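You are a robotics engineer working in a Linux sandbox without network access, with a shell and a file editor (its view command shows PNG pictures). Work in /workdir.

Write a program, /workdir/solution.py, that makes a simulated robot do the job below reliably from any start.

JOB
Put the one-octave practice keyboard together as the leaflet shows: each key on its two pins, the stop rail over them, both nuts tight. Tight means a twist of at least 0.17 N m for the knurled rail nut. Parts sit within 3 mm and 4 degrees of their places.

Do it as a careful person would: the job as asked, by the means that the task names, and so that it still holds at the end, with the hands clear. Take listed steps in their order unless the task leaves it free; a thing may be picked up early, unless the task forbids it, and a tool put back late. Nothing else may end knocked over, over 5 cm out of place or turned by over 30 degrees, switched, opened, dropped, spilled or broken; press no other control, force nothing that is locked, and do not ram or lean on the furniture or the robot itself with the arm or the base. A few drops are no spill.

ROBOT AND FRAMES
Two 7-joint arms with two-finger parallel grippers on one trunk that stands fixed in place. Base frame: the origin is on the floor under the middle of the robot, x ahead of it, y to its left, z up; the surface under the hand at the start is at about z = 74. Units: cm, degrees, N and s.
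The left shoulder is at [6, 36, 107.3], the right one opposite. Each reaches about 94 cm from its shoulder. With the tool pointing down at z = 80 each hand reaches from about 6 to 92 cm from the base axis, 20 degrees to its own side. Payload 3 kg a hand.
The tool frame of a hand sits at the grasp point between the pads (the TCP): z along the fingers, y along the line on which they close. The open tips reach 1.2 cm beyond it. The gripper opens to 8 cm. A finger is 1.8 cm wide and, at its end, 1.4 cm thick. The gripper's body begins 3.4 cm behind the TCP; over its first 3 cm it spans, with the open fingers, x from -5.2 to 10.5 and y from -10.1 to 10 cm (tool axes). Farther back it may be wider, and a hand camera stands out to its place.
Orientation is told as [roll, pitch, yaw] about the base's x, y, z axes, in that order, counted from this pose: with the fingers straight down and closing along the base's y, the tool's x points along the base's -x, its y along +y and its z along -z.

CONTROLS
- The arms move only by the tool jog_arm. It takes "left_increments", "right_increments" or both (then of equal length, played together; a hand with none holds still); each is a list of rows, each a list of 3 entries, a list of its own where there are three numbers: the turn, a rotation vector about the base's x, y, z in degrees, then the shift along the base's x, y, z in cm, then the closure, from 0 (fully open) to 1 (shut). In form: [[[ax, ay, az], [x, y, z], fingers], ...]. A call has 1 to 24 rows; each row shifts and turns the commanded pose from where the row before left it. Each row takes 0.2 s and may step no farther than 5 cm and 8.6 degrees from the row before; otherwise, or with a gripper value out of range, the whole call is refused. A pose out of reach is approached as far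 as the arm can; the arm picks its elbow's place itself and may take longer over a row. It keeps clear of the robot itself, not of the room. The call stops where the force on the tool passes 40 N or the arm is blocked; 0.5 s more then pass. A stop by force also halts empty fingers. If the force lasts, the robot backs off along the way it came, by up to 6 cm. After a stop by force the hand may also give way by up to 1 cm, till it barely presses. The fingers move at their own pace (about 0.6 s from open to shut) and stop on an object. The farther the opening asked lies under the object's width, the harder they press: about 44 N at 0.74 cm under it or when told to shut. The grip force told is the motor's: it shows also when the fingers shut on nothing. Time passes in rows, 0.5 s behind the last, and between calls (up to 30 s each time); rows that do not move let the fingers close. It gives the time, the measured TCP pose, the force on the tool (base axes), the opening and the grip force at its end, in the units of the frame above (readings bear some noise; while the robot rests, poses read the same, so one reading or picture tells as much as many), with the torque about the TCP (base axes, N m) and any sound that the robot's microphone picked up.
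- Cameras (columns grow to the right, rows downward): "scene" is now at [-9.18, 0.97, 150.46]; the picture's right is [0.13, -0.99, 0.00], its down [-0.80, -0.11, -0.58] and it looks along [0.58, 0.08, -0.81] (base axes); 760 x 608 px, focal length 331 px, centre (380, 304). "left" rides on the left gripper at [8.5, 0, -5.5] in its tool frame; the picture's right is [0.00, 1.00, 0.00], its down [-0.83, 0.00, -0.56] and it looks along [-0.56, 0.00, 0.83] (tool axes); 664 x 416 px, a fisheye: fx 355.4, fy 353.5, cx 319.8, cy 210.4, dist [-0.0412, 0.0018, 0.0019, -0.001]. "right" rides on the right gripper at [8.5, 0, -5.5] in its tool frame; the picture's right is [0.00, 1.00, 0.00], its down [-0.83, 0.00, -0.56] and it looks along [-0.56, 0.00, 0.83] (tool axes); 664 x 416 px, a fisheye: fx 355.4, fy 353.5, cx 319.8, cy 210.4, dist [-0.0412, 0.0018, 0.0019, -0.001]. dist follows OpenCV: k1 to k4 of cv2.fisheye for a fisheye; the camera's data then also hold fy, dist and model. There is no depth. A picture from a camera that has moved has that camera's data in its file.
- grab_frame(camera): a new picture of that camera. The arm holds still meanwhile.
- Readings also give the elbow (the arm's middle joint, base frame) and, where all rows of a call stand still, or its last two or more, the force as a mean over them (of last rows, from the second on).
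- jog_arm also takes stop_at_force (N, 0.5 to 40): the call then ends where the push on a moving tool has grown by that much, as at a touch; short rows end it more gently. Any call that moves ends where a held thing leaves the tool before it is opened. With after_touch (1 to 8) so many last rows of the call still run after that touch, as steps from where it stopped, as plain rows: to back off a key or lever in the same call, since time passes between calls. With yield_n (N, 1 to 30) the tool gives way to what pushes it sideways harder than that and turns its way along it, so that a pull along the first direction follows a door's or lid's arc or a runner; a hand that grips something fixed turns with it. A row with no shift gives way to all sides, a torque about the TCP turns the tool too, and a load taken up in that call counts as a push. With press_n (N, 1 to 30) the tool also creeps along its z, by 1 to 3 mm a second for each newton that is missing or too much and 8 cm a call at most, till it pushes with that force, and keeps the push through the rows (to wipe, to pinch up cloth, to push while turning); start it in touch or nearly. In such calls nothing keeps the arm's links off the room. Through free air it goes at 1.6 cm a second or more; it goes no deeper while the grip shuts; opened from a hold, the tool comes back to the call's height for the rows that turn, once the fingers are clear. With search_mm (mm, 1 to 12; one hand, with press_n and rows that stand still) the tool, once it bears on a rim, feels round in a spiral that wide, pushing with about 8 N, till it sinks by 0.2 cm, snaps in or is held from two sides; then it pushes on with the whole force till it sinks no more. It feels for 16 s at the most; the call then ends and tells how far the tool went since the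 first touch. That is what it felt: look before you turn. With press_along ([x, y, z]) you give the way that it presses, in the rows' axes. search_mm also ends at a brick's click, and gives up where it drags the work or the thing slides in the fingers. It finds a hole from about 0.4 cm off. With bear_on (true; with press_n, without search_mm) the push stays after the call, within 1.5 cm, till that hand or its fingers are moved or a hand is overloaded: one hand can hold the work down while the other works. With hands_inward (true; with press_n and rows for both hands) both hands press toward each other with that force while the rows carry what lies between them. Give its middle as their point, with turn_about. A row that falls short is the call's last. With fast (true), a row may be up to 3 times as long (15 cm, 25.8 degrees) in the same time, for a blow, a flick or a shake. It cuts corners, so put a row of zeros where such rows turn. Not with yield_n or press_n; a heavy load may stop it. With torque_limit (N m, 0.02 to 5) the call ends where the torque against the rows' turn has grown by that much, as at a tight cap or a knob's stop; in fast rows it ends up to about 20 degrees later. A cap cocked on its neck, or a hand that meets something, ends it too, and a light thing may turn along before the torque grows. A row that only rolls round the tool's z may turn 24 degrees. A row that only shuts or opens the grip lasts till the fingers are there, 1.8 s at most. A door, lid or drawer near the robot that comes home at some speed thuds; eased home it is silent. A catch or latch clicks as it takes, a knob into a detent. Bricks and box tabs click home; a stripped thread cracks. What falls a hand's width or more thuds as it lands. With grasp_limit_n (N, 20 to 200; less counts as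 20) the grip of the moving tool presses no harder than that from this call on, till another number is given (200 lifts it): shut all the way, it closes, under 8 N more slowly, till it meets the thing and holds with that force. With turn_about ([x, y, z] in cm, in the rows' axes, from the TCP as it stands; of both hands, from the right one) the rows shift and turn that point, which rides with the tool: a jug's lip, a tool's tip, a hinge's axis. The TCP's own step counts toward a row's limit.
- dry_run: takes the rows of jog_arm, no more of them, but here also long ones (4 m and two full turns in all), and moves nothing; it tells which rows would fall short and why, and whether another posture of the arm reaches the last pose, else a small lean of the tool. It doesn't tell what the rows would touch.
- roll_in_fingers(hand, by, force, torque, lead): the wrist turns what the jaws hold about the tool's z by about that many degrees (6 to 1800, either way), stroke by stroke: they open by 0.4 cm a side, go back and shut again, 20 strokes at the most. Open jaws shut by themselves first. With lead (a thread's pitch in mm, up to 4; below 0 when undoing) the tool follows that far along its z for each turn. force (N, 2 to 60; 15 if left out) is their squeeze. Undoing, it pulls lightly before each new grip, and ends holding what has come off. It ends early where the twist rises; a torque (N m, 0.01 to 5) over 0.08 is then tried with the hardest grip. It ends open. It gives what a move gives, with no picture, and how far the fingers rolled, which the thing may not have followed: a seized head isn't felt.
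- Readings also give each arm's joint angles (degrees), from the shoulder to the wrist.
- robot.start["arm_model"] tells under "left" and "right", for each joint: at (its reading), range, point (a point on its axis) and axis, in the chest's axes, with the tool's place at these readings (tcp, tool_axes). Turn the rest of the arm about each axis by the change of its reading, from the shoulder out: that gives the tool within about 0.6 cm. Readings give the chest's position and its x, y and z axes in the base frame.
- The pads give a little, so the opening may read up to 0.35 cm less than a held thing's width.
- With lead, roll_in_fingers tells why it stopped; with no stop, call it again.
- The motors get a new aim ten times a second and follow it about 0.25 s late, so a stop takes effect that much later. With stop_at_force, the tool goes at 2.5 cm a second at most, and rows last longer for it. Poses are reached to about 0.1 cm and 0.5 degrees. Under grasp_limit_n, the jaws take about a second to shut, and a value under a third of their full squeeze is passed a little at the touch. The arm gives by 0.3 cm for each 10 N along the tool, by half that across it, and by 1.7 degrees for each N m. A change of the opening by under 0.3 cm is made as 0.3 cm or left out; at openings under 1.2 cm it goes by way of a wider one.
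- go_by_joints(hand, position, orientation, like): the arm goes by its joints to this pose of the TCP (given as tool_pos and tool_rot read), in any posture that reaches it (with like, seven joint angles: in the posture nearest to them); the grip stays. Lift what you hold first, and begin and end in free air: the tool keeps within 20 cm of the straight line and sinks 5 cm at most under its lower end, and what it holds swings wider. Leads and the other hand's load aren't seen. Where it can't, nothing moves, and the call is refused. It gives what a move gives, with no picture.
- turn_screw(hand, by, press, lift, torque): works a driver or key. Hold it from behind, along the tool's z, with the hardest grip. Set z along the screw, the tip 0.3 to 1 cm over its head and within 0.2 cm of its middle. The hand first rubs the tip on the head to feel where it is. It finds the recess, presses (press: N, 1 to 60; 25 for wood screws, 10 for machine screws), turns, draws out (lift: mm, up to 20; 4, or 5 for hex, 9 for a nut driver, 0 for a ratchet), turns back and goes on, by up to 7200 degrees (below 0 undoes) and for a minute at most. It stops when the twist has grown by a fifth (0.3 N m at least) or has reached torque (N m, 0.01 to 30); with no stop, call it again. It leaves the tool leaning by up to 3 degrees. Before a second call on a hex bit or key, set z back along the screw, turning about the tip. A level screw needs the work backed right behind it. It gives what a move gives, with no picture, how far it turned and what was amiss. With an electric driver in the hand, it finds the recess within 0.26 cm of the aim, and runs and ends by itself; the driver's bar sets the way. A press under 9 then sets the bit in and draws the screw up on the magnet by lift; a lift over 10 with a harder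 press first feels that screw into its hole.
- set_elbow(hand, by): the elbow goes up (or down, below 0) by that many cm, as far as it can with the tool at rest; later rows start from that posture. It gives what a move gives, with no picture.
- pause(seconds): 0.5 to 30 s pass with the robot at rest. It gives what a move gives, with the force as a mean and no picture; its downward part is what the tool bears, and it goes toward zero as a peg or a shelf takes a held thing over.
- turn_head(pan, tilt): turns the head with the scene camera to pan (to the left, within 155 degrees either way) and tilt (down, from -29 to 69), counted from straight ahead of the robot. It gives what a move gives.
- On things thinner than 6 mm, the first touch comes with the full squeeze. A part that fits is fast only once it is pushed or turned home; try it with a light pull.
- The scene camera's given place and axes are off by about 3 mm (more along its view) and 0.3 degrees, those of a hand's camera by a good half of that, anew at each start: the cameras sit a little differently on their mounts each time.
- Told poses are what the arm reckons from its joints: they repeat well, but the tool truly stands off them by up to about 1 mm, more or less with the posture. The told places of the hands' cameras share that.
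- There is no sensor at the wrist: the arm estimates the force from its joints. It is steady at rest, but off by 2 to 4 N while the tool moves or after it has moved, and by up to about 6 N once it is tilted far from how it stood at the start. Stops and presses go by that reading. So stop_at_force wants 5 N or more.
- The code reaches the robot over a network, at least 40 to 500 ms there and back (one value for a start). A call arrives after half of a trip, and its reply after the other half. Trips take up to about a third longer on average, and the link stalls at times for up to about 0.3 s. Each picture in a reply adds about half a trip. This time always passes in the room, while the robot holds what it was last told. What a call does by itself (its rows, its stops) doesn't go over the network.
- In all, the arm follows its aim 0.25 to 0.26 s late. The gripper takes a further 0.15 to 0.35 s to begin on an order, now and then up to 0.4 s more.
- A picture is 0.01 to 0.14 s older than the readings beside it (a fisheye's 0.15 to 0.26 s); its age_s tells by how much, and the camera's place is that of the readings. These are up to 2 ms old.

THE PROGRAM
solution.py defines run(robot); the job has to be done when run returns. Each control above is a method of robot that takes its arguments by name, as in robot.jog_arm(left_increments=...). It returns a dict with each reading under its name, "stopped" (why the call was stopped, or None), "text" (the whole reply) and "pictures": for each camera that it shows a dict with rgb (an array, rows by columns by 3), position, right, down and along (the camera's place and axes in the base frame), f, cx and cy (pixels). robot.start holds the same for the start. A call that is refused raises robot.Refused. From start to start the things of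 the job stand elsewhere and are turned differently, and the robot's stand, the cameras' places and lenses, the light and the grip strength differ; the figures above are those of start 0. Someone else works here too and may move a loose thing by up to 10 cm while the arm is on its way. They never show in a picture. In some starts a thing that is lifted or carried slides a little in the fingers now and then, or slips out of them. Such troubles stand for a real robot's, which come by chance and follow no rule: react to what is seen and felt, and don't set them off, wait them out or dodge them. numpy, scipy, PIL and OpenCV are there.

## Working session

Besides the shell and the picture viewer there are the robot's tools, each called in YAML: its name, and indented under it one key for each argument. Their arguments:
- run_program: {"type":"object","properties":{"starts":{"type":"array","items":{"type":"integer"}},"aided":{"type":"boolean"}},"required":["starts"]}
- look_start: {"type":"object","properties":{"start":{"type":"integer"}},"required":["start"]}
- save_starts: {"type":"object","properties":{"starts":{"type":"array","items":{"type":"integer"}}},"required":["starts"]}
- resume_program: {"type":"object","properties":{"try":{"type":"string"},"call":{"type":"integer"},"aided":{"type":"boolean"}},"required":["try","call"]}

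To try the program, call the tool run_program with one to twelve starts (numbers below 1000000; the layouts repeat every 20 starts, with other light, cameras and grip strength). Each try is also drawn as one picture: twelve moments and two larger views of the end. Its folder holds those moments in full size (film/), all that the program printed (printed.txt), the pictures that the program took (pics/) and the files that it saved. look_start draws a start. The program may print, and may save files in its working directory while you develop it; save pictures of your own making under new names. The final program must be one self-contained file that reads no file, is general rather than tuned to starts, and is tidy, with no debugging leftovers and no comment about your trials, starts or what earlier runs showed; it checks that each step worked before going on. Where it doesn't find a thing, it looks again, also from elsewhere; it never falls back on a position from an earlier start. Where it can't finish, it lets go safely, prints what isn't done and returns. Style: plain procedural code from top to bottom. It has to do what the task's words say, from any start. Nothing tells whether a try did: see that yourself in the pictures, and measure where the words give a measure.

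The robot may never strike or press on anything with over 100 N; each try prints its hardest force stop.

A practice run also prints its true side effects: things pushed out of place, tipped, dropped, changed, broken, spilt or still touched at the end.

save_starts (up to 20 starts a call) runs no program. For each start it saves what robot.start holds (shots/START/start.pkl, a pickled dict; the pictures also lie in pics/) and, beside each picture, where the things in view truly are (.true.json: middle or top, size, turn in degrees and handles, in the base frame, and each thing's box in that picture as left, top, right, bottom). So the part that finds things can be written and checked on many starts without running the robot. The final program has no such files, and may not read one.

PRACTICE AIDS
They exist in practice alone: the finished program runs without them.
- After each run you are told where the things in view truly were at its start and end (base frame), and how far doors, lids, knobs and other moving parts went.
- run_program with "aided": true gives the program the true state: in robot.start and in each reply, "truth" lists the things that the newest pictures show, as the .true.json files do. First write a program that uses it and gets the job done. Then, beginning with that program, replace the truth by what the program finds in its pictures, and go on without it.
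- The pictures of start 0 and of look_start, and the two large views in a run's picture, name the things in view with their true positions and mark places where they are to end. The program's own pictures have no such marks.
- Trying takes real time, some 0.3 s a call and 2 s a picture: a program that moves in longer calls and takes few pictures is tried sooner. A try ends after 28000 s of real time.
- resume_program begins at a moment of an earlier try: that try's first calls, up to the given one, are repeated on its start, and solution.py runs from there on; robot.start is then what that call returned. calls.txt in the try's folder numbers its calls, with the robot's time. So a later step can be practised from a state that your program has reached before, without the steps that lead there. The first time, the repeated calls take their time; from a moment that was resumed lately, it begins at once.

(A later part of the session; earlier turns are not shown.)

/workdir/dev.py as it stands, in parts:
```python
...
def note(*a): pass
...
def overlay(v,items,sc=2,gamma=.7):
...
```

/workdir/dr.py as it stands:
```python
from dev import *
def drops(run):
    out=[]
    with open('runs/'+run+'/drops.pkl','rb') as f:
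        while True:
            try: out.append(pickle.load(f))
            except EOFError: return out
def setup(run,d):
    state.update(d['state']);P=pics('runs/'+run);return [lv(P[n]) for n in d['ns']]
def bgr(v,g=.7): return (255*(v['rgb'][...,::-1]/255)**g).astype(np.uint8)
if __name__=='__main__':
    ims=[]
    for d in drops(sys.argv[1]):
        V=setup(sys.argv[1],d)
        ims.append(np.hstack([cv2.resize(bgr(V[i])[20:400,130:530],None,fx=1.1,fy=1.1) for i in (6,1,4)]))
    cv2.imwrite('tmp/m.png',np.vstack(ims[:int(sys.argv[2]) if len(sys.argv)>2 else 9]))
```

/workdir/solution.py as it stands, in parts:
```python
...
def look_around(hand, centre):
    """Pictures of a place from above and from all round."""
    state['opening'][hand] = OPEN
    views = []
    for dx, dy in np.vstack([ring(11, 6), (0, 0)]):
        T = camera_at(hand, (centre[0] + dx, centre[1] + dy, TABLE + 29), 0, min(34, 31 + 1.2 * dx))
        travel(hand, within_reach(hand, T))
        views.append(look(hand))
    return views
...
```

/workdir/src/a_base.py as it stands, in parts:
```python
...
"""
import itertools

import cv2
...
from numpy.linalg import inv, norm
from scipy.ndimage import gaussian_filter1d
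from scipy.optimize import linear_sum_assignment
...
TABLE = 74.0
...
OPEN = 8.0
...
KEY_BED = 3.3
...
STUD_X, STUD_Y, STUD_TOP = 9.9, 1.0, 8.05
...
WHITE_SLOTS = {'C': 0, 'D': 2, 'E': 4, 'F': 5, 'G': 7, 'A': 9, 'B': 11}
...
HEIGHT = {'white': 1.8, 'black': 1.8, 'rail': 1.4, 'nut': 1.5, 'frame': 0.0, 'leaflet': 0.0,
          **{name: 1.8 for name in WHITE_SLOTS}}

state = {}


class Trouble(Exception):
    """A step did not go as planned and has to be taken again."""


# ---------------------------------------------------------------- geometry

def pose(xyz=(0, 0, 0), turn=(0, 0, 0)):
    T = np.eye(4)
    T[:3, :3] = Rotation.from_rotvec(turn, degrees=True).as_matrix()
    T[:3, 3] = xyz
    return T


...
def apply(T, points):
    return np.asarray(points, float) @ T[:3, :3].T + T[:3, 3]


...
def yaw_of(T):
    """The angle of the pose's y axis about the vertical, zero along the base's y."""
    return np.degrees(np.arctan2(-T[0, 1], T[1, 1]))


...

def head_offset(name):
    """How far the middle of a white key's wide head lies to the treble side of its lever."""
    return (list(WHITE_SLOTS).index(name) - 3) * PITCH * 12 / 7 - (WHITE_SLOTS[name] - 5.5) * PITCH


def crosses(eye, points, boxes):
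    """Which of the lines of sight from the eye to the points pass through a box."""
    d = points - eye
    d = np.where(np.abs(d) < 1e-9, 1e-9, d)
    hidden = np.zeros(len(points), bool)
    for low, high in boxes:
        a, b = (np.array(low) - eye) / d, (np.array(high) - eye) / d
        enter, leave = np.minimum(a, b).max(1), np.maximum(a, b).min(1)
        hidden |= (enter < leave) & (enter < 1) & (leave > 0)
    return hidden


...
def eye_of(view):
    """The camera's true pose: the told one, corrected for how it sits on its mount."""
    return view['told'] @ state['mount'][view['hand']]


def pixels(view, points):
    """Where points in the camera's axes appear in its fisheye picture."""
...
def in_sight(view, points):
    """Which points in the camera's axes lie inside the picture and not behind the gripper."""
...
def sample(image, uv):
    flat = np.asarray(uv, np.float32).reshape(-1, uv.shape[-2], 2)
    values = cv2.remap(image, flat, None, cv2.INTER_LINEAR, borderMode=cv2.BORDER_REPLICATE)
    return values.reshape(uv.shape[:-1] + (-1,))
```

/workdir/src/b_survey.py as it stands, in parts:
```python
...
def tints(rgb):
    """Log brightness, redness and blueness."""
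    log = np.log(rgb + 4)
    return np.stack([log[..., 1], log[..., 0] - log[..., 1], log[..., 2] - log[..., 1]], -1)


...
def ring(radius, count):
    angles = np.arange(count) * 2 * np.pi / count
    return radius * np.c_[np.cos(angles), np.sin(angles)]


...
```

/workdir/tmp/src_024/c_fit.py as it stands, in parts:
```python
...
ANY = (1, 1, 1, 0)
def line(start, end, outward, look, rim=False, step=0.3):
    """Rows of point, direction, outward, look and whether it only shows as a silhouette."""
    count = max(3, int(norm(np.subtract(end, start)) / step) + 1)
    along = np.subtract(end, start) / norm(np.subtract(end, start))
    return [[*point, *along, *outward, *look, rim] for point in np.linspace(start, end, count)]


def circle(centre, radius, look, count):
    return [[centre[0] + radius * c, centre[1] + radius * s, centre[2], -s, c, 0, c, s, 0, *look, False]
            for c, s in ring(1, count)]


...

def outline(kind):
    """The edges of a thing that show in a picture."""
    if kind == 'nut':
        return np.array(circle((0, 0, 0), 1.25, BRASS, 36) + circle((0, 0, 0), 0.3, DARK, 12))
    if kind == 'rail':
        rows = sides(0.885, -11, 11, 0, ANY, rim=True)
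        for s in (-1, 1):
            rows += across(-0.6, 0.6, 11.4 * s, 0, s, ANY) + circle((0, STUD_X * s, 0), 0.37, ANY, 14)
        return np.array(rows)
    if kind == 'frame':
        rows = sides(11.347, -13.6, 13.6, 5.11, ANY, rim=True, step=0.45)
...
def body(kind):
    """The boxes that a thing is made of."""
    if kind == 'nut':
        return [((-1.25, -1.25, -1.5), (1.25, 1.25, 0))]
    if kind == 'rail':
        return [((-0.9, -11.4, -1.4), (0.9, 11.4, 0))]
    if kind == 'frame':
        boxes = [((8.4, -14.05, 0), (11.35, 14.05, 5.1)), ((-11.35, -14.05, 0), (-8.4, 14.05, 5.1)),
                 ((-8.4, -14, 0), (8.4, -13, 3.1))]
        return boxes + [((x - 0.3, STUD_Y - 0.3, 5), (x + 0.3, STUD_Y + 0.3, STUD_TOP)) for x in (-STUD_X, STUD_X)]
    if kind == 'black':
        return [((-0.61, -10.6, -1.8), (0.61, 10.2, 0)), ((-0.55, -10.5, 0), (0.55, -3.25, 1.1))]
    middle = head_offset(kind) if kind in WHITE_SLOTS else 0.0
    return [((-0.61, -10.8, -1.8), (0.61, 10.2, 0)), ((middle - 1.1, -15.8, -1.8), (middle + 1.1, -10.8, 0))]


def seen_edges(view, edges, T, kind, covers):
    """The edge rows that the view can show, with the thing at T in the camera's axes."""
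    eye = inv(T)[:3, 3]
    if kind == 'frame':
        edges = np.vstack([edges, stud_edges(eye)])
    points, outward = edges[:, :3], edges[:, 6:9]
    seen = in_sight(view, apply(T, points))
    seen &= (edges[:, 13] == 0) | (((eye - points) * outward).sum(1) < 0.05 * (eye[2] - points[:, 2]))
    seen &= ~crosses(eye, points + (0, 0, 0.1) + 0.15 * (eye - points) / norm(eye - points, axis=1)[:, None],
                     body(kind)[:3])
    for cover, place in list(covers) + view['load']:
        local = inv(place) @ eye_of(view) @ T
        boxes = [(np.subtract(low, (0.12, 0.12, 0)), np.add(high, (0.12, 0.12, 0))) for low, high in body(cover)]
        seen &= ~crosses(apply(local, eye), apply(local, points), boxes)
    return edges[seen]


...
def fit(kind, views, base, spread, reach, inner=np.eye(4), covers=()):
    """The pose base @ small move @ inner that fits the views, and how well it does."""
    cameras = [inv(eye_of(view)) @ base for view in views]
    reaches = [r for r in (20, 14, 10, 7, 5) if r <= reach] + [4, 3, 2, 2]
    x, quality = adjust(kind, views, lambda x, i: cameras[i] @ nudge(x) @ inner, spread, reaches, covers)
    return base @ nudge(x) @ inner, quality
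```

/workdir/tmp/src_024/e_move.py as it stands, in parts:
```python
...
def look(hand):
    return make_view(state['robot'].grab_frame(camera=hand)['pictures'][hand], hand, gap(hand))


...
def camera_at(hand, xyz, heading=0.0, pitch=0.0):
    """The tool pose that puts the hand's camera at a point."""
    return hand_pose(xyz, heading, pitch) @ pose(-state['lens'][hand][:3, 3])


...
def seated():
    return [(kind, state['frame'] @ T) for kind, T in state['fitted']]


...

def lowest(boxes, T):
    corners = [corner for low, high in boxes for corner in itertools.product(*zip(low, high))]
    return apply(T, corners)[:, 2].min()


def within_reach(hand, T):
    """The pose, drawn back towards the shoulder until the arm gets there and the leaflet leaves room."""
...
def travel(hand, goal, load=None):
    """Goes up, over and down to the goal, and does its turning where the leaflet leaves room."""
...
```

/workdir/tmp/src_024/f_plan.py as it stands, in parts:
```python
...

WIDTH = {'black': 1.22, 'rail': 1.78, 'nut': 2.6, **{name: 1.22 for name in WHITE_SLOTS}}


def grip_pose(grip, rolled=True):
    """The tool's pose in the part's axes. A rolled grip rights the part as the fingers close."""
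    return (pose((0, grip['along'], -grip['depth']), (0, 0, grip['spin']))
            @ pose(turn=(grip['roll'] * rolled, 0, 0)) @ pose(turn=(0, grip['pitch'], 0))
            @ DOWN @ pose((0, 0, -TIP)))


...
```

View /workdir/tmp/m.png

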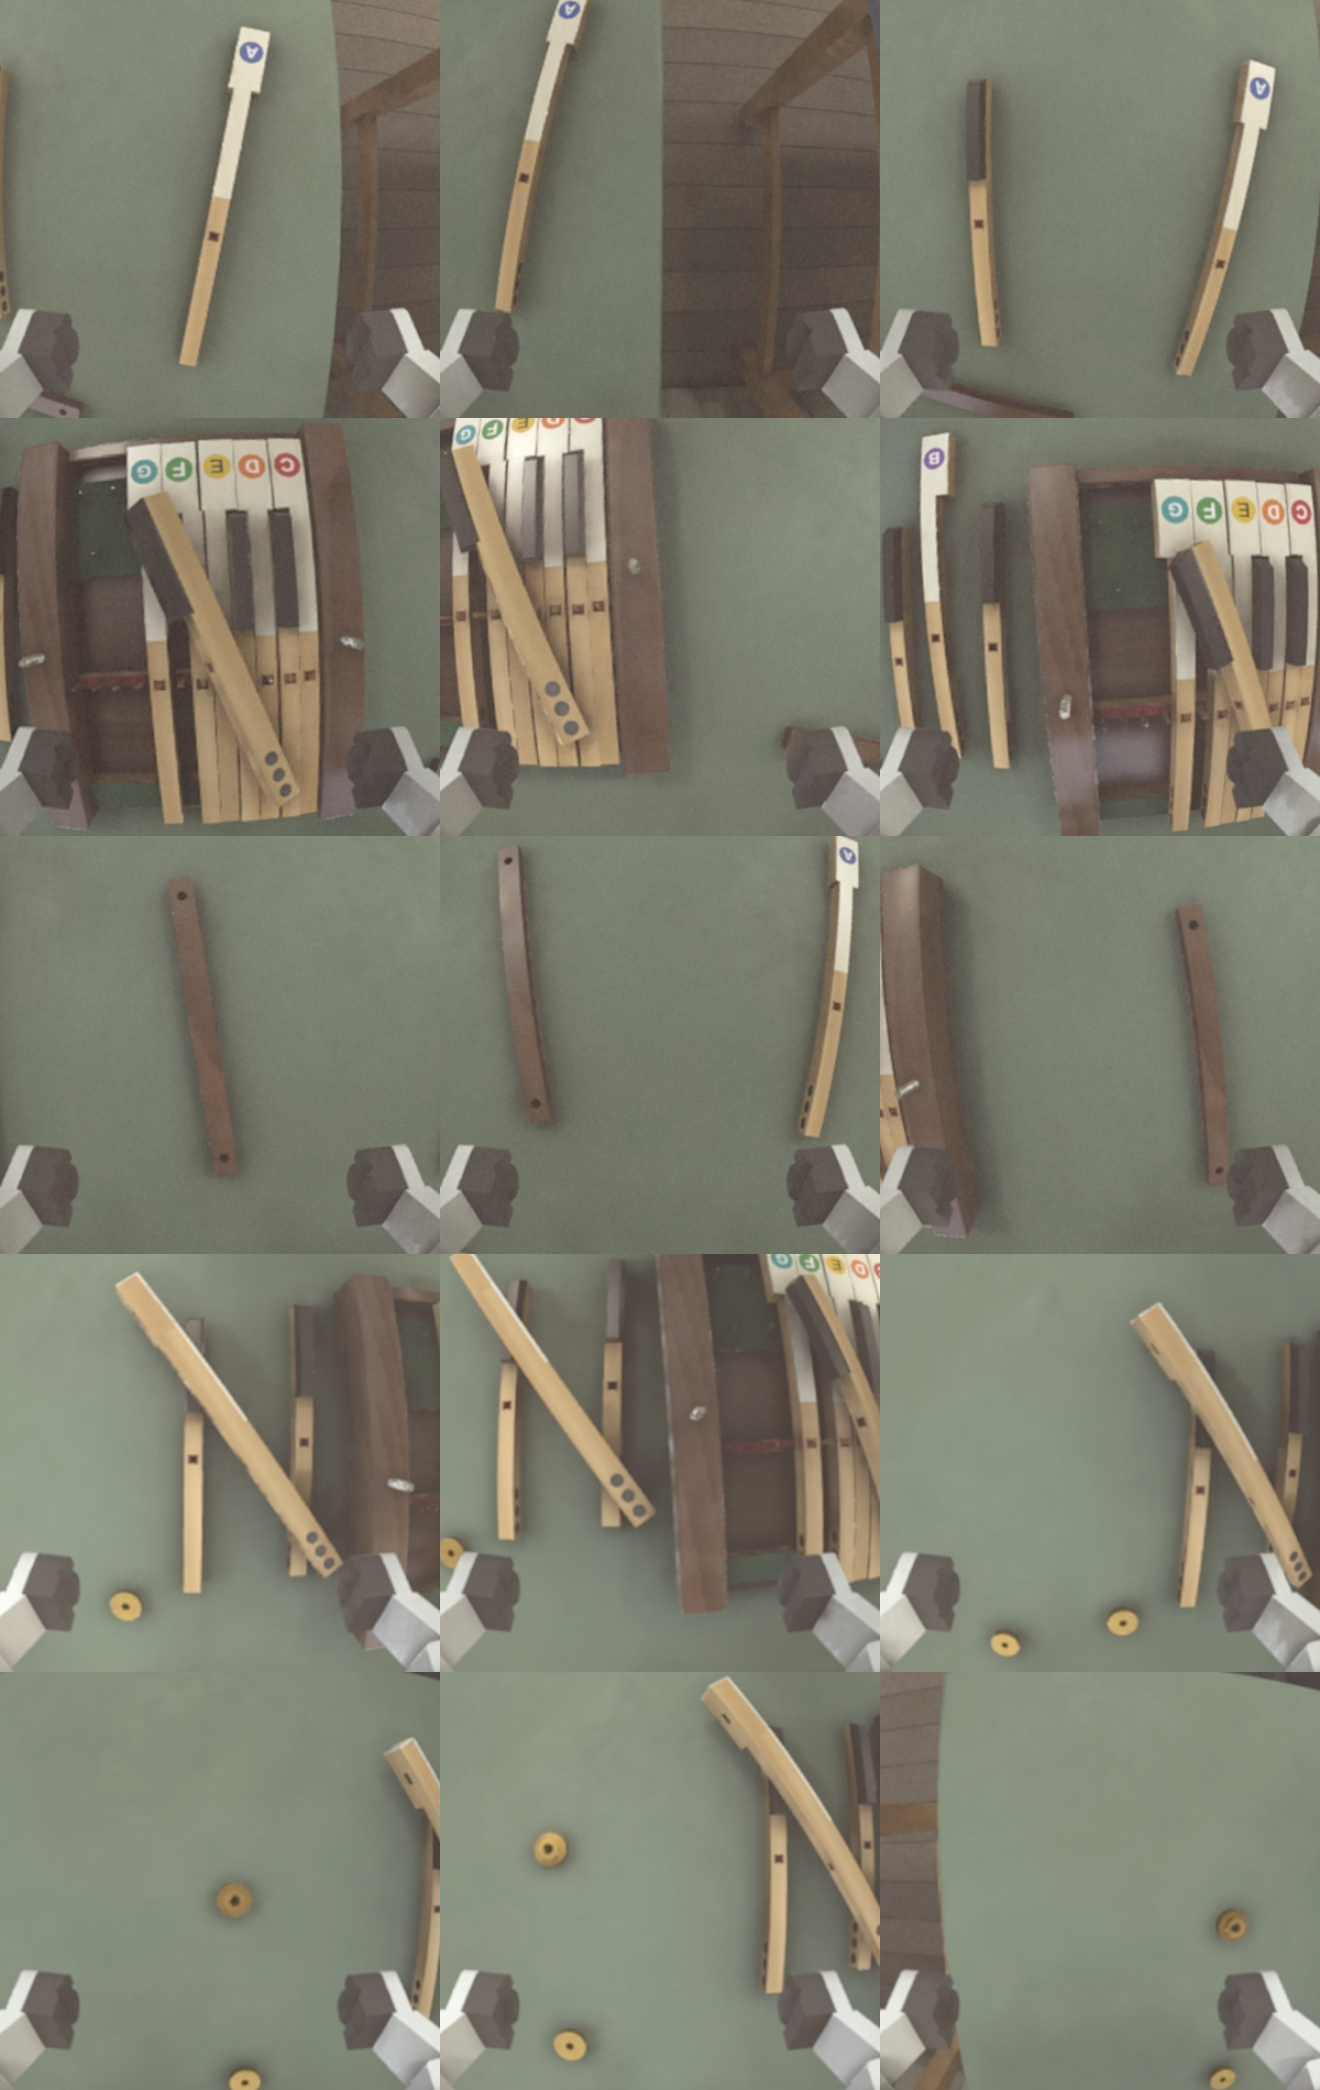

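```bash
cd /workdir; cat > src/h_fallen.py <<'E'


# ---------------------------------------------------------------- finding a part that has fallen

SWEEP_STEP, SWEEP_CELLS = 0.25, 177
SWEEP_LEVELS = np.arange(0, 9.3, 0.3)


def look_around(hand, centre):
    """Pictures of a place from above and from all round."""
    state['opening'][hand] = OPEN
    views = []
    for dx, dy in np.vstack([ring(11, 6), (0, 0)]):
        T = camera_at(hand, (centre[0] + dx - 2, centre[1] + dy, TABLE + 29), 0, min(34, 31 + 1.2 * dx))
        travel(hand, within_reach(hand, T))
        views.append(look(hand))
    return views


def known_heights(cells):
    """How high the things that are known stand above each cell."""
    heights = np.zeros(len(cells))
    things = [(body(kind), T) for kind, T in seated() + [(part['kind'], part['pose']) for part in state['parts']]]
    things += [(body('frame') + [((-9, -14, 0), (9, 14, KEY_BED))], state['frame']),
               ([((-22, -0.5, 0), (22, 40, 30))], state['leaflet'])]
    for boxes, T in things:
        for box in boxes:
            corners = apply(T, corners_of([box]))
            outline = cv2.convexHull(corners[:, :2].astype(np.float32))[:, 0]
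            sides = np.roll(outline, -1, 0) - outline
            inside = ((cells[:, None] - outline) * sides[:, ::-1] * (-1, 1)).sum(2) > -0.1 * norm(sides, axis=1)
            heights = np.maximum(heights, inside.all(1) * (corners[:, 2].max() - TABLE))
    return heights


def sweep(views, cells):
    """For each level and cell, how much better the views agree there than on what is known to lie below."""
    pictures = [tints(cv2.GaussianBlur(view['rgb'], (0, 0), 0.8)) * np.float32((1, 3, 3)) for view in views]
    cameras = [inv(eye_of(view)) for view in views]
    shape = (SWEEP_CELLS, SWEEP_CELLS)
    seen = np.array([np.all([in_sight(view, apply(camera, np.c_[cells, np.full(len(cells), TABLE + z)]))
                             for z in (0, 4, 8)], 0) for view, camera in zip(views, cameras)]).reshape(-1, *shape, 1)
    count, discord = np.maximum(seen.sum(0), 1), []
    for level in SWEEP_LEVELS:
        points = np.c_[cells, np.full(len(cells), TABLE + level)].reshape(*shape, 3)
        tint = np.array([sample(picture, pixels(view, apply(camera, points)))
                         for view, camera, picture in zip(views, cameras, pictures)])
        spread = (seen * np.abs(tint - (seen * tint).sum(0) / count)).sum(0) / count
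        discord.append(cv2.GaussianBlur(spread.sum(2) * (count[..., 0] > 2), (0, 0), 0.45 / SWEEP_STEP))
    discord, above = np.array(discord), SWEEP_LEVELS[:, None, None] - known_heights(cells).reshape(shape)
    explained = np.where(above < 0.35, discord, np.inf).min(0)
    return np.where(above < 0.35, 0, (explained - discord) / (explained + discord + 0.1))
E
python - <<'E'
p='/workdir/src/e_move.py';s=open(p).read()
s=s.replace('''def lowest(boxes, T):
    corners = [corner for low, high in boxes for corner in itertools.product(*zip(low, high))]
    return apply(T, corners)[:, 2].min()
''','''def corners_of(boxes):
    return np.array([corner for low, high in boxes for corner in itertools.product(*zip(low, high))])


def lowest(boxes, T):
    return apply(T, corners_of(boxes))[:, 2].min()
''')
open(p,'w').write(s)
E
cat > t11.py <<'E'
from dr import *
run=sys.argv[1];ims=[]
for d in drops(run)[:4]:
    V=setup(run,d);c=apply(d['at'],(0,-2,0))[:2];t=time.time()
    cells=c+(np.indices((SWEEP_CELLS,)*2).reshape(2,-1).T-SWEEP_CELLS//2)*SWEEP_STEP
    G=sweep(V,cells);print(time.time()-t,G.max())
    a=cv2.applyColorMap(np.uint8(np.clip(G.max(0)/.5,0,1)*255),cv2.COLORMAP_INFERNO)
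    b=cv2.applyColorMap(np.uint8(G.argmax(0)*8),cv2.COLORMAP_TURBO)*(G.max(0)>.1)[...,None]
    ims.append(np.vstack([a,b])[:,::-1])
cv2.imwrite('tmp/m.png',cv2.resize(np.hstack(ims),None,fx=1.8,fy=1.8,interpolation=0))
E
python t11.py 024_start29
```

```text
1.1855103969573975 0.6930836541646912
1.3282601833343506 0.7254577196924862
1.128159999847412 0.3055983994274583
1.229579210281372 0.7091603070519124
```

View /workdir/tmp/m.png

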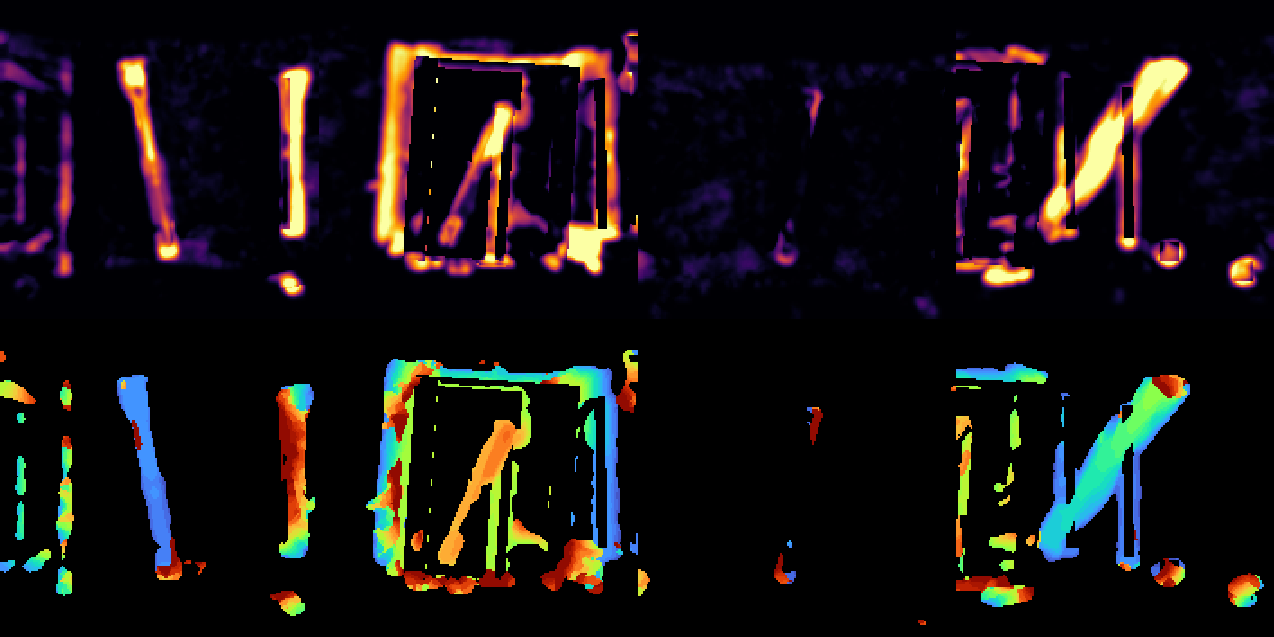

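```bash
cd /workdir; python - <<'E'
p='/workdir/src/h_fallen.py';s=open(p).read()
s=s.replace("centre[0] + dx - 2,","centre[0] + dx,").replace("TABLE + 29)","TABLE + 31)")
a=s.index("def sweep(")
s=s[:a]+'''def sweep(views, cells):
    """For each level and cell, how much better the views agree there than on what is known to lie below."""
    shape = (SWEEP_CELLS, SWEEP_CELLS)
    known = known_heights(cells).reshape(shape)
    sums = np.zeros((len(SWEEP_LEVELS), *shape, 7), np.float32)
    for view in views:
        camera, picture = inv(eye_of(view)), tints(cv2.GaussianBlur(view['rgb'], (0, 0), 0.8)) * np.float32((1, 3, 3))
        clear = np.all([in_sight(view, apply(camera, np.c_[cells, np.full(len(cells), TABLE + z)])) for z in (0, 4, 8)], 0)
        hidden = np.zeros(picture.shape[:2], np.float32)
        for i in reversed(range(len(SWEEP_LEVELS))):
            uv = pixels(view, apply(camera, np.c_[cells, np.full(len(cells), TABLE + SWEEP_LEVELS[i])])).reshape(*shape, 2)
            tint = sample(picture, uv)
            seen = clear.reshape(*shape, 1) & (sample(cv2.dilate(hidden, np.ones((5, 5))), uv) < 0.5)
            sums[i] += seen * np.dstack([tint, tint ** 2, np.ones(shape)])
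            columns, rows = np.rint(uv[(known > SWEEP_LEVELS[i] + 0.2) & clear.reshape(shape)]).astype(int).T
            hidden[np.clip(rows, 0, len(hidden) - 1), np.clip(columns, 0, hidden.shape[1] - 1)] = 1
    count = sums[..., 6]
    mean, square = sums[..., :3] / (count[..., None] + 1e-6), sums[..., 3:6] / (count[..., None] + 1e-6)
    discord = np.sqrt(np.maximum(square - mean ** 2, 0)).sum(3)
    bare = (known == 0) & (count[0] > 2)
    green = np.median(mean[0][bare & (mean[0, ..., 1] <= np.percentile(mean[0, bare, 1], 40))], axis=0)
    above = SWEEP_LEVELS[:, None, None] - known
    discord += (above < 0.35) * (known == 0) * np.clip(mean[..., 1] - green[1] - 0.15, 0, 0.5)
    discord = gaussian_filter(discord * (count > 2), (0, 1.6, 1.6))
    explained = np.where((above < 0.35) & (above > -0.8), discord, np.inf).min(0).clip(0, 9)
    return np.where((above < 0.35) | (count < 3), 0, (explained - discord) / (explained + discord + 0.1))
'''
open(p,'w').write(s)
p='/workdir/src/a_base.py';s=open(p).read()
s=s.replace("from scipy.ndimage import gaussian_filter1d","from scipy.ndimage import gaussian_filter, gaussian_filter1d")
open(p,'w').write(s)
E
python t11.py 024_start29
```

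```text
1.74965238571167 0.7500193
1.667609453201294 0.55064774
1.628413438796997 0.6749776
1.6449072360992432 0.79700583
```

View /workdir/tmp/m.png

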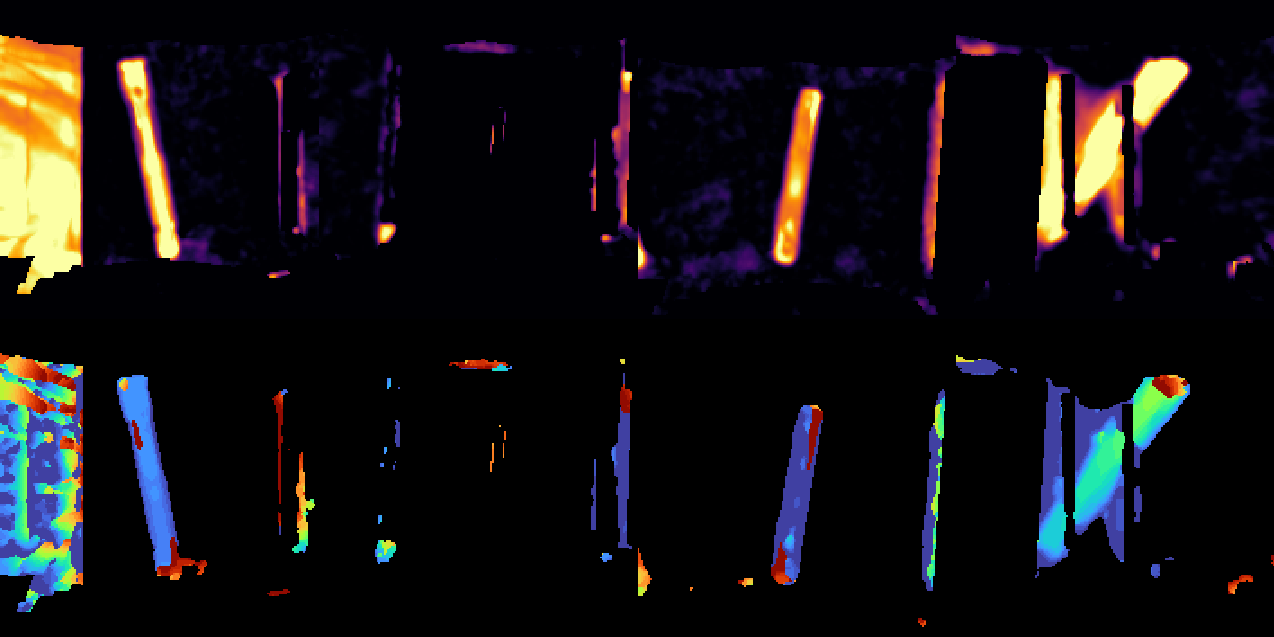

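```bash
cd /workdir; python - <<'E'
p='/workdir/src/h_fallen.py';s=open(p).read()
a=s.index("def known_heights(")
s=s[:a]+'''def within(points, polygon, margin):
    """Which points lie inside a convex polygon by at least the margin."""
    corners = cv2.convexHull(np.float32(polygon))[:, 0]
    sides = np.roll(corners, -1, 0) - corners
    return (((points[:, None] - corners) * sides[:, ::-1] * (-1, 1)).sum(2) >= margin * norm(sides, axis=1)).all(1)


def known_heights(cells):
    """How high the things that are known stand above each cell."""
    heights = np.zeros(len(cells))
    things = [(body(kind), T) for kind, T in seated() + [(part['kind'], part['pose']) for part in state['parts']]]
    things += [(body('frame') + [((-9, -14, 0), (9, 14, KEY_BED))], state['frame']),
               ([((-22, -0.5, 0), (22, 40, 30))], state['leaflet'])]
    for boxes, T in things:
        for box in boxes:
            corners = apply(T, corners_of([box]))
            heights = np.maximum(heights, within(cells, corners[:, :2], -0.1) * (corners[:, 2].max() - TABLE))
    return heights


def colours_by_level(views, cells, known):
    """At each level over each cell: the mean tint, how much the views differ, and how many show it."""
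    sums = np.zeros((len(SWEEP_LEVELS), *known.shape, 7), np.float32)
    layers = [np.dstack([cells, np.full(known.shape, TABLE + level)]) for level in SWEEP_LEVELS]
    for view in views:
        camera, picture = inv(eye_of(view)), tints(cv2.GaussianBlur(view['rgb'], (0, 0), 0.8)) * np.float32((1, 3, 3))
        clear = np.all([in_sight(view, apply(camera, layer.reshape(-1, 3))) for layer in layers[::15]], 0)
        clear, hidden = clear.reshape(known.shape), np.zeros(picture.shape[:2], np.float32)
        for i in reversed(range(len(layers))):
            uv = pixels(view, apply(camera, layers[i]))
            tint, seen = sample(picture, uv), sample(cv2.dilate(hidden, np.ones((5, 5))), uv) < 0.5
            sums[i] += seen * clear[..., None] * np.dstack([tint, tint ** 2, np.ones(known.shape)])
            columns, rows = np.rint(uv[(known > SWEEP_LEVELS[i] + 0.2) & clear]).astype(int).T
            hidden[np.clip(rows, 0, len(hidden) - 1), np.clip(columns, 0, hidden.shape[1] - 1)] = 1
    means = sums[..., :6] / (sums[..., 6:] + 1e-6)
    return means[..., :3], np.sqrt(np.maximum(means[..., 3:] - means[..., :3] ** 2, 0)).sum(3), sums[..., 6]


def sweep(views, corner):
    """For each level and cell, how much better the views agree there than on what is known to lie below."""
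    cells = corner + np.indices((SWEEP_CELLS, SWEEP_CELLS)).transpose(1, 2, 0) * SWEEP_STEP
    known = known_heights(cells.reshape(-1, 2)).reshape(cells.shape[:2])
    on_table = within(cells.reshape(-1, 2), state['table'], 0.5).reshape(known.shape)
    tint, discord, count = colours_by_level(views, cells, known)
    above, redness = SWEEP_LEVELS[:, None, None] - known, tint[..., 1]
    redness = redness - np.percentile(redness[0][(known == 0) & (count[0] > 0)], 20)
    discord += (above < 0.35) * (known == 0) * np.clip(redness - 0.15, 0, 0.5)
    share = gaussian_filter(np.float32(count > 2), (0, 1.6, 1.6))
    discord = gaussian_filter(discord * (count > 2), (0, 1.6, 1.6)) / (share + 1e-6)
    explained = np.where((above < 0.35) & (share > 0.4), discord, 9).min(0)
    gain = (explained - discord) / (explained + discord + 0.1)
    return np.where((explained < 9) & (share > 0.4) & on_table, np.where(above > 0.85, gain, -0.15), 0)


def bars_in(gain, corner, length, count):
    """The straight bars of this length that gather the most gain, each as a pose on its upper face."""
    scale, origin = np.array([SWEEP_STEP, SWEEP_STEP, SWEEP_LEVELS[1]]), np.r_[corner, TABLE]
    gain, random, bars = gain.transpose(1, 2, 0).copy(), np.random.default_rng(0), []
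    steps, span = np.arange(-length, length, 0.5), int(length / 0.5)
    for _ in range(count):
        peaks = np.argwhere((gain > 0.1) & (gain >= maximum_filter1d(gain, 5, axis=2)))
        if len(peaks) < 20:
            break
        odds = gain[tuple(peaks.T)] ** 2
        first, second = peaks[random.choice(len(peaks), (2, 12000), p=odds / odds.sum())] * scale
        way = (second - first) / (norm(second - first, axis=1)[:, None] + 1e-6)
        points = first[:, None] + steps[:, None] * way[:, None]
        sums = np.cumsum(map_coordinates(gain, (points / scale).transpose(2, 0, 1), order=1, cval=-0.05), axis=1)
        totals = (sums[:, span:] - sums[:, :-span]) * ((np.abs(way[:, 2]) < 0.4) & way.any(1))[:, None]
        i, j = np.unravel_index(totals.argmax(), totals.shape)
        middle, (x, y, z) = points[i, j + span // 2], way[i]
        bars.append(pose(origin + middle, (0, 0, np.degrees(np.arctan2(-x, y)))) @ pose(turn=(np.degrees(np.arcsin(z)), 0, 0)))
        note('  bar %.2f' % (totals[i, j] / span), origin + middle, way[i])
        used = apply(inv(bars[-1]), origin + peaks * scale)
        gain[tuple(peaks[(np.abs(used) < (1.2, length / 2, 1.0)).all(1)].T)] = 0
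    return bars
'''
open(p,'w').write(s)
p='/workdir/src/a_base.py';s=open(p).read()
s=s.replace("from scipy.ndimage import gaussian_filter, gaussian_filter1d","from scipy.ndimage import gaussian_filter, gaussian_filter1d, map_coordinates, maximum_filter1d")
open(p,'w').write(s)
E
cat > t11.py <<'E'
from dr import *
import dev
dev.note=print
run=sys.argv[1];ims=[]
for d in drops(run)[:4]:
    V=setup(run,d);c=apply(d['at'],(0,-2,0))[:2]-SWEEP_CELLS//2*SWEEP_STEP;t=time.time()
    state['table']=np.array([(28,-64),(28,58),(92,58),(92,-64)])
    G=sweep(V,c);print(time.time()-t,G.max())
    a=cv2.applyColorMap(np.uint8(np.clip(G.max(0)/.5,0,1)*255),cv2.COLORMAP_INFERNO)
    b=cv2.applyColorMap(np.uint8(G.argmax(0)*8),cv2.COLORMAP_TURBO)*(G.max(0)>.1)[...,None]
    L={'black':20.8,'rail':22.8}.get(d['kind'],26)
    for i,T in enumerate(bars_in(G,c,L,3)):
        e=np.rint((apply(T,[(0,-L/2,0),(0,L/2,0)])[:,:2]-c)/SWEEP_STEP).astype(int)[:,::-1]
        cv2.line(b,tuple(e[0]),tuple(e[1]),(255,255,255) if i==0 else (128,128,128))
    print(time.time()-t)
    ims.append(np.vstack([a,b])[:,::-1])
cv2.imwrite('tmp/m.png',cv2.resize(np.hstack(ims),None,fx=1.8,fy=1.8,interpolation=0))
E
python t11.py 024_start29
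```

```text
1.864598035812378 0.71643436
  bar 0.59 [48.01 48.35 75.8 ] [-0.98  0.18  0.  ]
  bar 0.49 [48.38 48.43 76.1 ] [-0.98  0.22  0.  ]
  bar 0.50 [47.71 48.33 76.1 ] [-0.99  0.17  0.  ]
2.429265022277832
1.7904534339904785 0.6695887
  bar 0.37 [50.38 -4.69 80.6 ] [-0.91 -0.42  0.  ]
  bar 0.31 [49.94 -4.97 80.9 ] [-0.89 -0.45  0.  ]
  bar 0.25 [49.55 -5.28 80.3 ] [0.91 0.4  0.  ]
2.2789669036865234
1.702047348022461 0.68908876
  bar 0.40 [46.81 23.29 74.9 ] [0.99 0.15 0.  ]
  bar 0.37 [46.78 23.41 75.8 ] [0.99 0.15 0.03]
  bar 0.36 [47.03 23.39 75.8 ] [0.99 0.15 0.  ]
2.1856982707977295
1.70353364944458 0.79768145
  bar 0.65 [ 45.91 -28.36  77.63] [-0.79 -0.6   0.08]
  bar 0.54 [ 44.22 -30.32  78.27] [ 0.78  0.62 -0.08]
  bar 0.54 [ 44.52 -29.93  78.41] [-0.81 -0.58  0.1 ]
2.315809726715088
```

View /workdir/tmp/m.png

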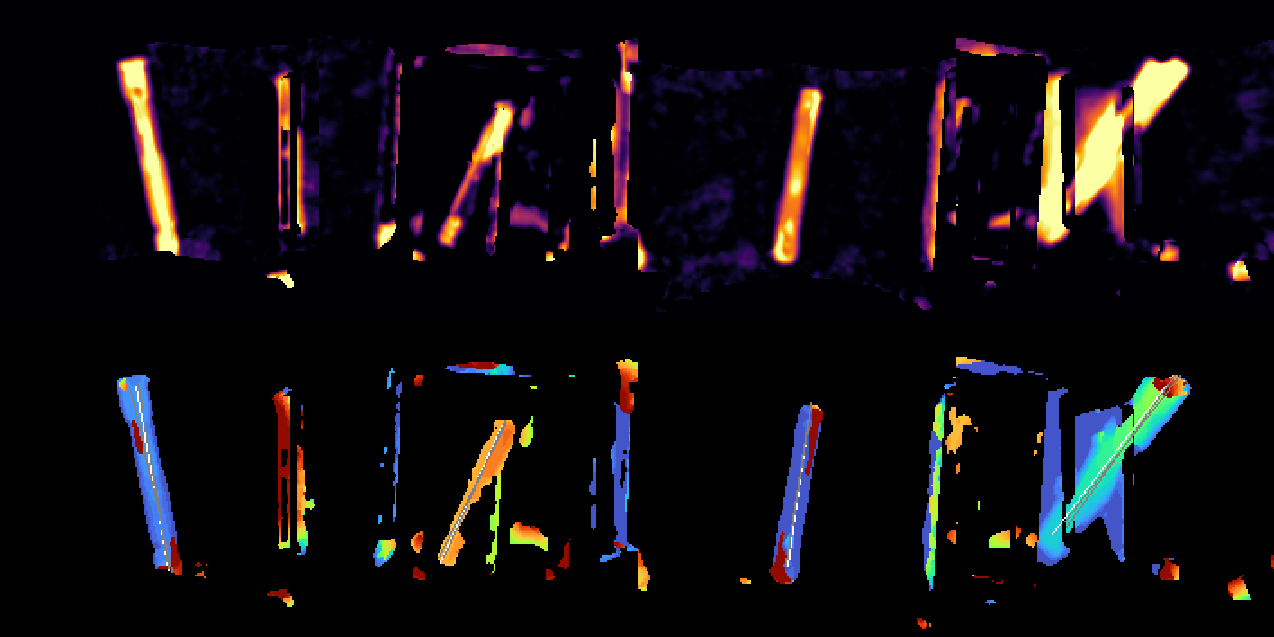

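```bash
cd /workdir; python - <<'E'
p='/workdir/src/a_base.py';s=open(p).read()
s=s.replace("""          **{name: 1.8 for name in WHITE_SLOTS}}

state""","""          **{name: 1.8 for name in WHITE_SLOTS}}
WIDTH = {'black': 1.22, 'rail': 1.78, 'nut': 2.6, **{name: 1.22 for name in WHITE_SLOTS}}

# The kind of a part that has fallen also tells by how many quarter turns about its y axis it lies over.
# Its origin then lies on whichever face is up.
Fallen = collections.namedtuple('Fallen', 'kind quarters')
for fallen in [Fallen(kind, quarters) for kind in WIDTH for quarters in (0, 1, -1, 2)]:
    WIDTH[fallen], HEIGHT[fallen] = (WIDTH[fallen.kind], HEIGHT[fallen.kind])[::-1 if fallen.quarters % 2 else 1]

state""")
s=s.replace("import itertools\n","import collections\nimport itertools\n")
s=s.replace('''def head_offset(name):''','''def rolled(fallen):
    """From a fallen part's own axes to those that it lies in."""
    return pose((0, 0, -HEIGHT[fallen] / 2), (0, 90 * fallen.quarters, 0)) @ pose((0, 0, HEIGHT[fallen.kind] / 2))


def head_offset(name):''')
s=s.replace('''def crosses(eye''','''def corners_of(boxes):
    return np.array([corner for low, high in boxes for corner in itertools.product(*zip(low, high))])


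def crosses(eye''')
open(p,'w').write(s)
p='/workdir/src/e_move.py';s=open(p).read()
s=s.replace('''def corners_of(boxes):
    return np.array([corner for low, high in boxes for corner in itertools.product(*zip(low, high))])


''','')
open(p,'w').write(s)
p='/workdir/src/f_plan.py';s=open(p).read()
s=s.replace("""WIDTH = {'black': 1.22, 'rail': 1.78, 'nut': 2.6, **{name: 1.22 for name in WHITE_SLOTS}}


""","")
s=s.replace("def grip_pose(grip, rolled=True):","def grip_pose(grip, with_roll=True):").replace("grip['roll'] * rolled","grip['roll'] * with_roll")
open(p,'w').write(s)
p='/workdir/src/c_fit.py';s=open(p).read()
s=s.replace('''def outline(kind):
    """The edges of a thing that show in a picture."""
''','''def box_edges(boxes):
    """All twelve edges of each box."""
    rows = []
    for box in boxes:
        for start, end in itertools.combinations(corners_of([box]), 2):
            if np.count_nonzero(end - start) == 1:
                outward, inset = np.sign((start + end - box[0] - box[1]).round(6)), 0.2 * np.sign(end - start)
                rows += line(start + inset, end - inset, outward, ANY, step=0.8 if inset[1] else 0.3)
    return rows


@functools.cache
def fallen_outline(fallen):
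    """The edges of a part that may lie any way up."""
    rows = np.array(box_edges(body(fallen.kind)))
    if fallen.kind == 'rail':
        rows = np.vstack([rows] + [circle((0, y, z), 0.37, ANY, 10) for y in (-STUD_X, STUD_X) for z in (0, -1.4)])
    T = rolled(fallen)
    return np.c_[apply(T, rows[:, :3]), rows[:, 3:6] @ T[:3, :3].T, rows[:, 6:9] @ T[:3, :3].T, rows[:, 9:]]


def outline(kind):
    """The edges of a thing that show in a picture."""
    if isinstance(kind, Fallen):
        return fallen_outline(kind)
''')
s=s.replace('''    """The boxes that a thing is made of."""
''','''    """The boxes that a thing is made of."""
    if isinstance(kind, Fallen):
        return [np.sort(apply(rolled(kind), box), axis=0) for box in body(kind.kind)]
''')
s=s.replace('''    seen &= ~crosses(eye, points + (0, 0, 0.1) + 0.15 * (eye - points) / norm(eye - points, axis=1)[:, None],
                     body(kind)[:3])
''','''    if isinstance(kind, Fallen):
        seen &= ~crosses(eye, points, grown(body(kind), -0.02))
    else:
        seen &= ~crosses(eye, points + (0, 0, 0.1) + 0.15 * (eye - points) / norm(eye - points, axis=1)[:, None],
                         body(kind)[:3])
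''')
s=s.replace('''        boxes = [(np.subtract(low, (0.12, 0.12, 0)), np.add(high, (0.12, 0.12, 0))) for low, high in body(cover)]
        seen &= ~crosses(apply(local, eye), apply(local, points), boxes)''','''        seen &= ~crosses(apply(local, eye), apply(local, points), grown(body(cover), (0.12, 0.12, 0)))''')
s=s.replace('''def seen_edges(''','''def grown(boxes, by):
    return [(np.subtract(low, by), np.add(high, by)) for low, high in boxes]


def seen_edges(''')
open(p,'w').write(s)
p='/workdir/src/a_base.py';s=open(p).read()
s=s.replace("import itertools\n","import functools\nimport itertools\n")
open(p,'w').write(s)
E
cat > t12.py <<'E'
from dr import *
import dev
run=sys.argv[1];ims=[]
for d in drops(run)[:4]:
    V=setup(run,d);c=apply(d['at'],(0,-2,0))[:2]-SWEEP_CELLS//2*SWEEP_STEP;t=time.time()
    state['table']=np.array([(28,-64),(28,58),(92,58),(92,-64)])
    G=sweep(V,c);k=d['kind'];ys=corners_of(body(k))[:,1];R=[]
    for bar in bars_in(G,c,np.ptp(ys),2):
        for way in (0,180):
            for q in (0,1,-1,2):
                T,Q=fit(Fallen(k,q),V,bar@pose(turn=(0,0,way)),(.6,1,.5,2,10,3),14,pose((0,-(ys.max()+ys.min())/2,0)))
                R.append((Q,way,q,T))
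    R.sort(key=lambda r:-r[0]);print(k,'%.1fs'%(time.time()-t),[(round(r[0],2),r[1],r[2]) for r in R[:8]])
    Q,way,q,T=R[0];print(T[:3,3],yaw_of(T),T[2,:3])
    ims.append(np.hstack([overlay(V[i],[(Fallen(k,q),T,[])],1.2)[20:480,160:600] for i in (6,1,4)]))
cv2.imwrite('tmp/m.png',np.vstack(ims[1::2]))
E
python t12.py 024_start29
```

```text
A 4.0s [(np.float64(0.83), 180, 0), (np.float64(0.83), 180, 0), (np.float64(0.74), 180, 2), (np.float64(0.73), 180, 2), (np.float64(0.59), 180, -1), (np.float64(0.57), 180, 1), (np.float64(0.56), 180, -1), (np.float64(0.45), 180, 1)]
[50.32 47.95 75.71] -101.1243018773738 [-0.01  0.    1.  ]
black 3.1s [(np.float64(0.74), 180, 1), (np.float64(0.69), 180, 1), (np.float64(0.62), 180, 2), (np.float64(0.62), 0, 2), (np.float64(0.57), 180, -1), (np.float64(0.57), 180, 2), (np.float64(0.56), 0, -1), (np.float64(0.55), 0, 2)]
[50.15 -5.09 80.82] -65.931329250183 [ 0.43 -0.02  0.9 ]
rail 3.1s [(np.float64(0.46), 0, 0), (np.float64(0.46), 0, 2), (np.float64(0.46), 180, 0), (np.float64(0.46), 180, 2), (np.float64(0.4), 0, 0), (np.float64(0.4), 0, 2), (np.float64(0.4), 180, 0), (np.float64(0.4), 0, 1)]
[46.81 23.38 75.29] -80.76392341054644 [ 0.01 -0.    1.  ]
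B 3.3s [(np.float64(0.76), 180, -1), (np.float64(0.52), 180, 2), (np.float64(0.52), 0, -1), (np.float64(0.52), 180, 0), (np.float64(0.45), 180, 1), (np.float64(0.36), 0, 1), (np.float64(0.33), 180, -1), (np.float64(0.3), 0, 1)]
[ 49.01 -26.34  77.49] -54.2112652207312 [ 0.12 -0.08  0.99]
```

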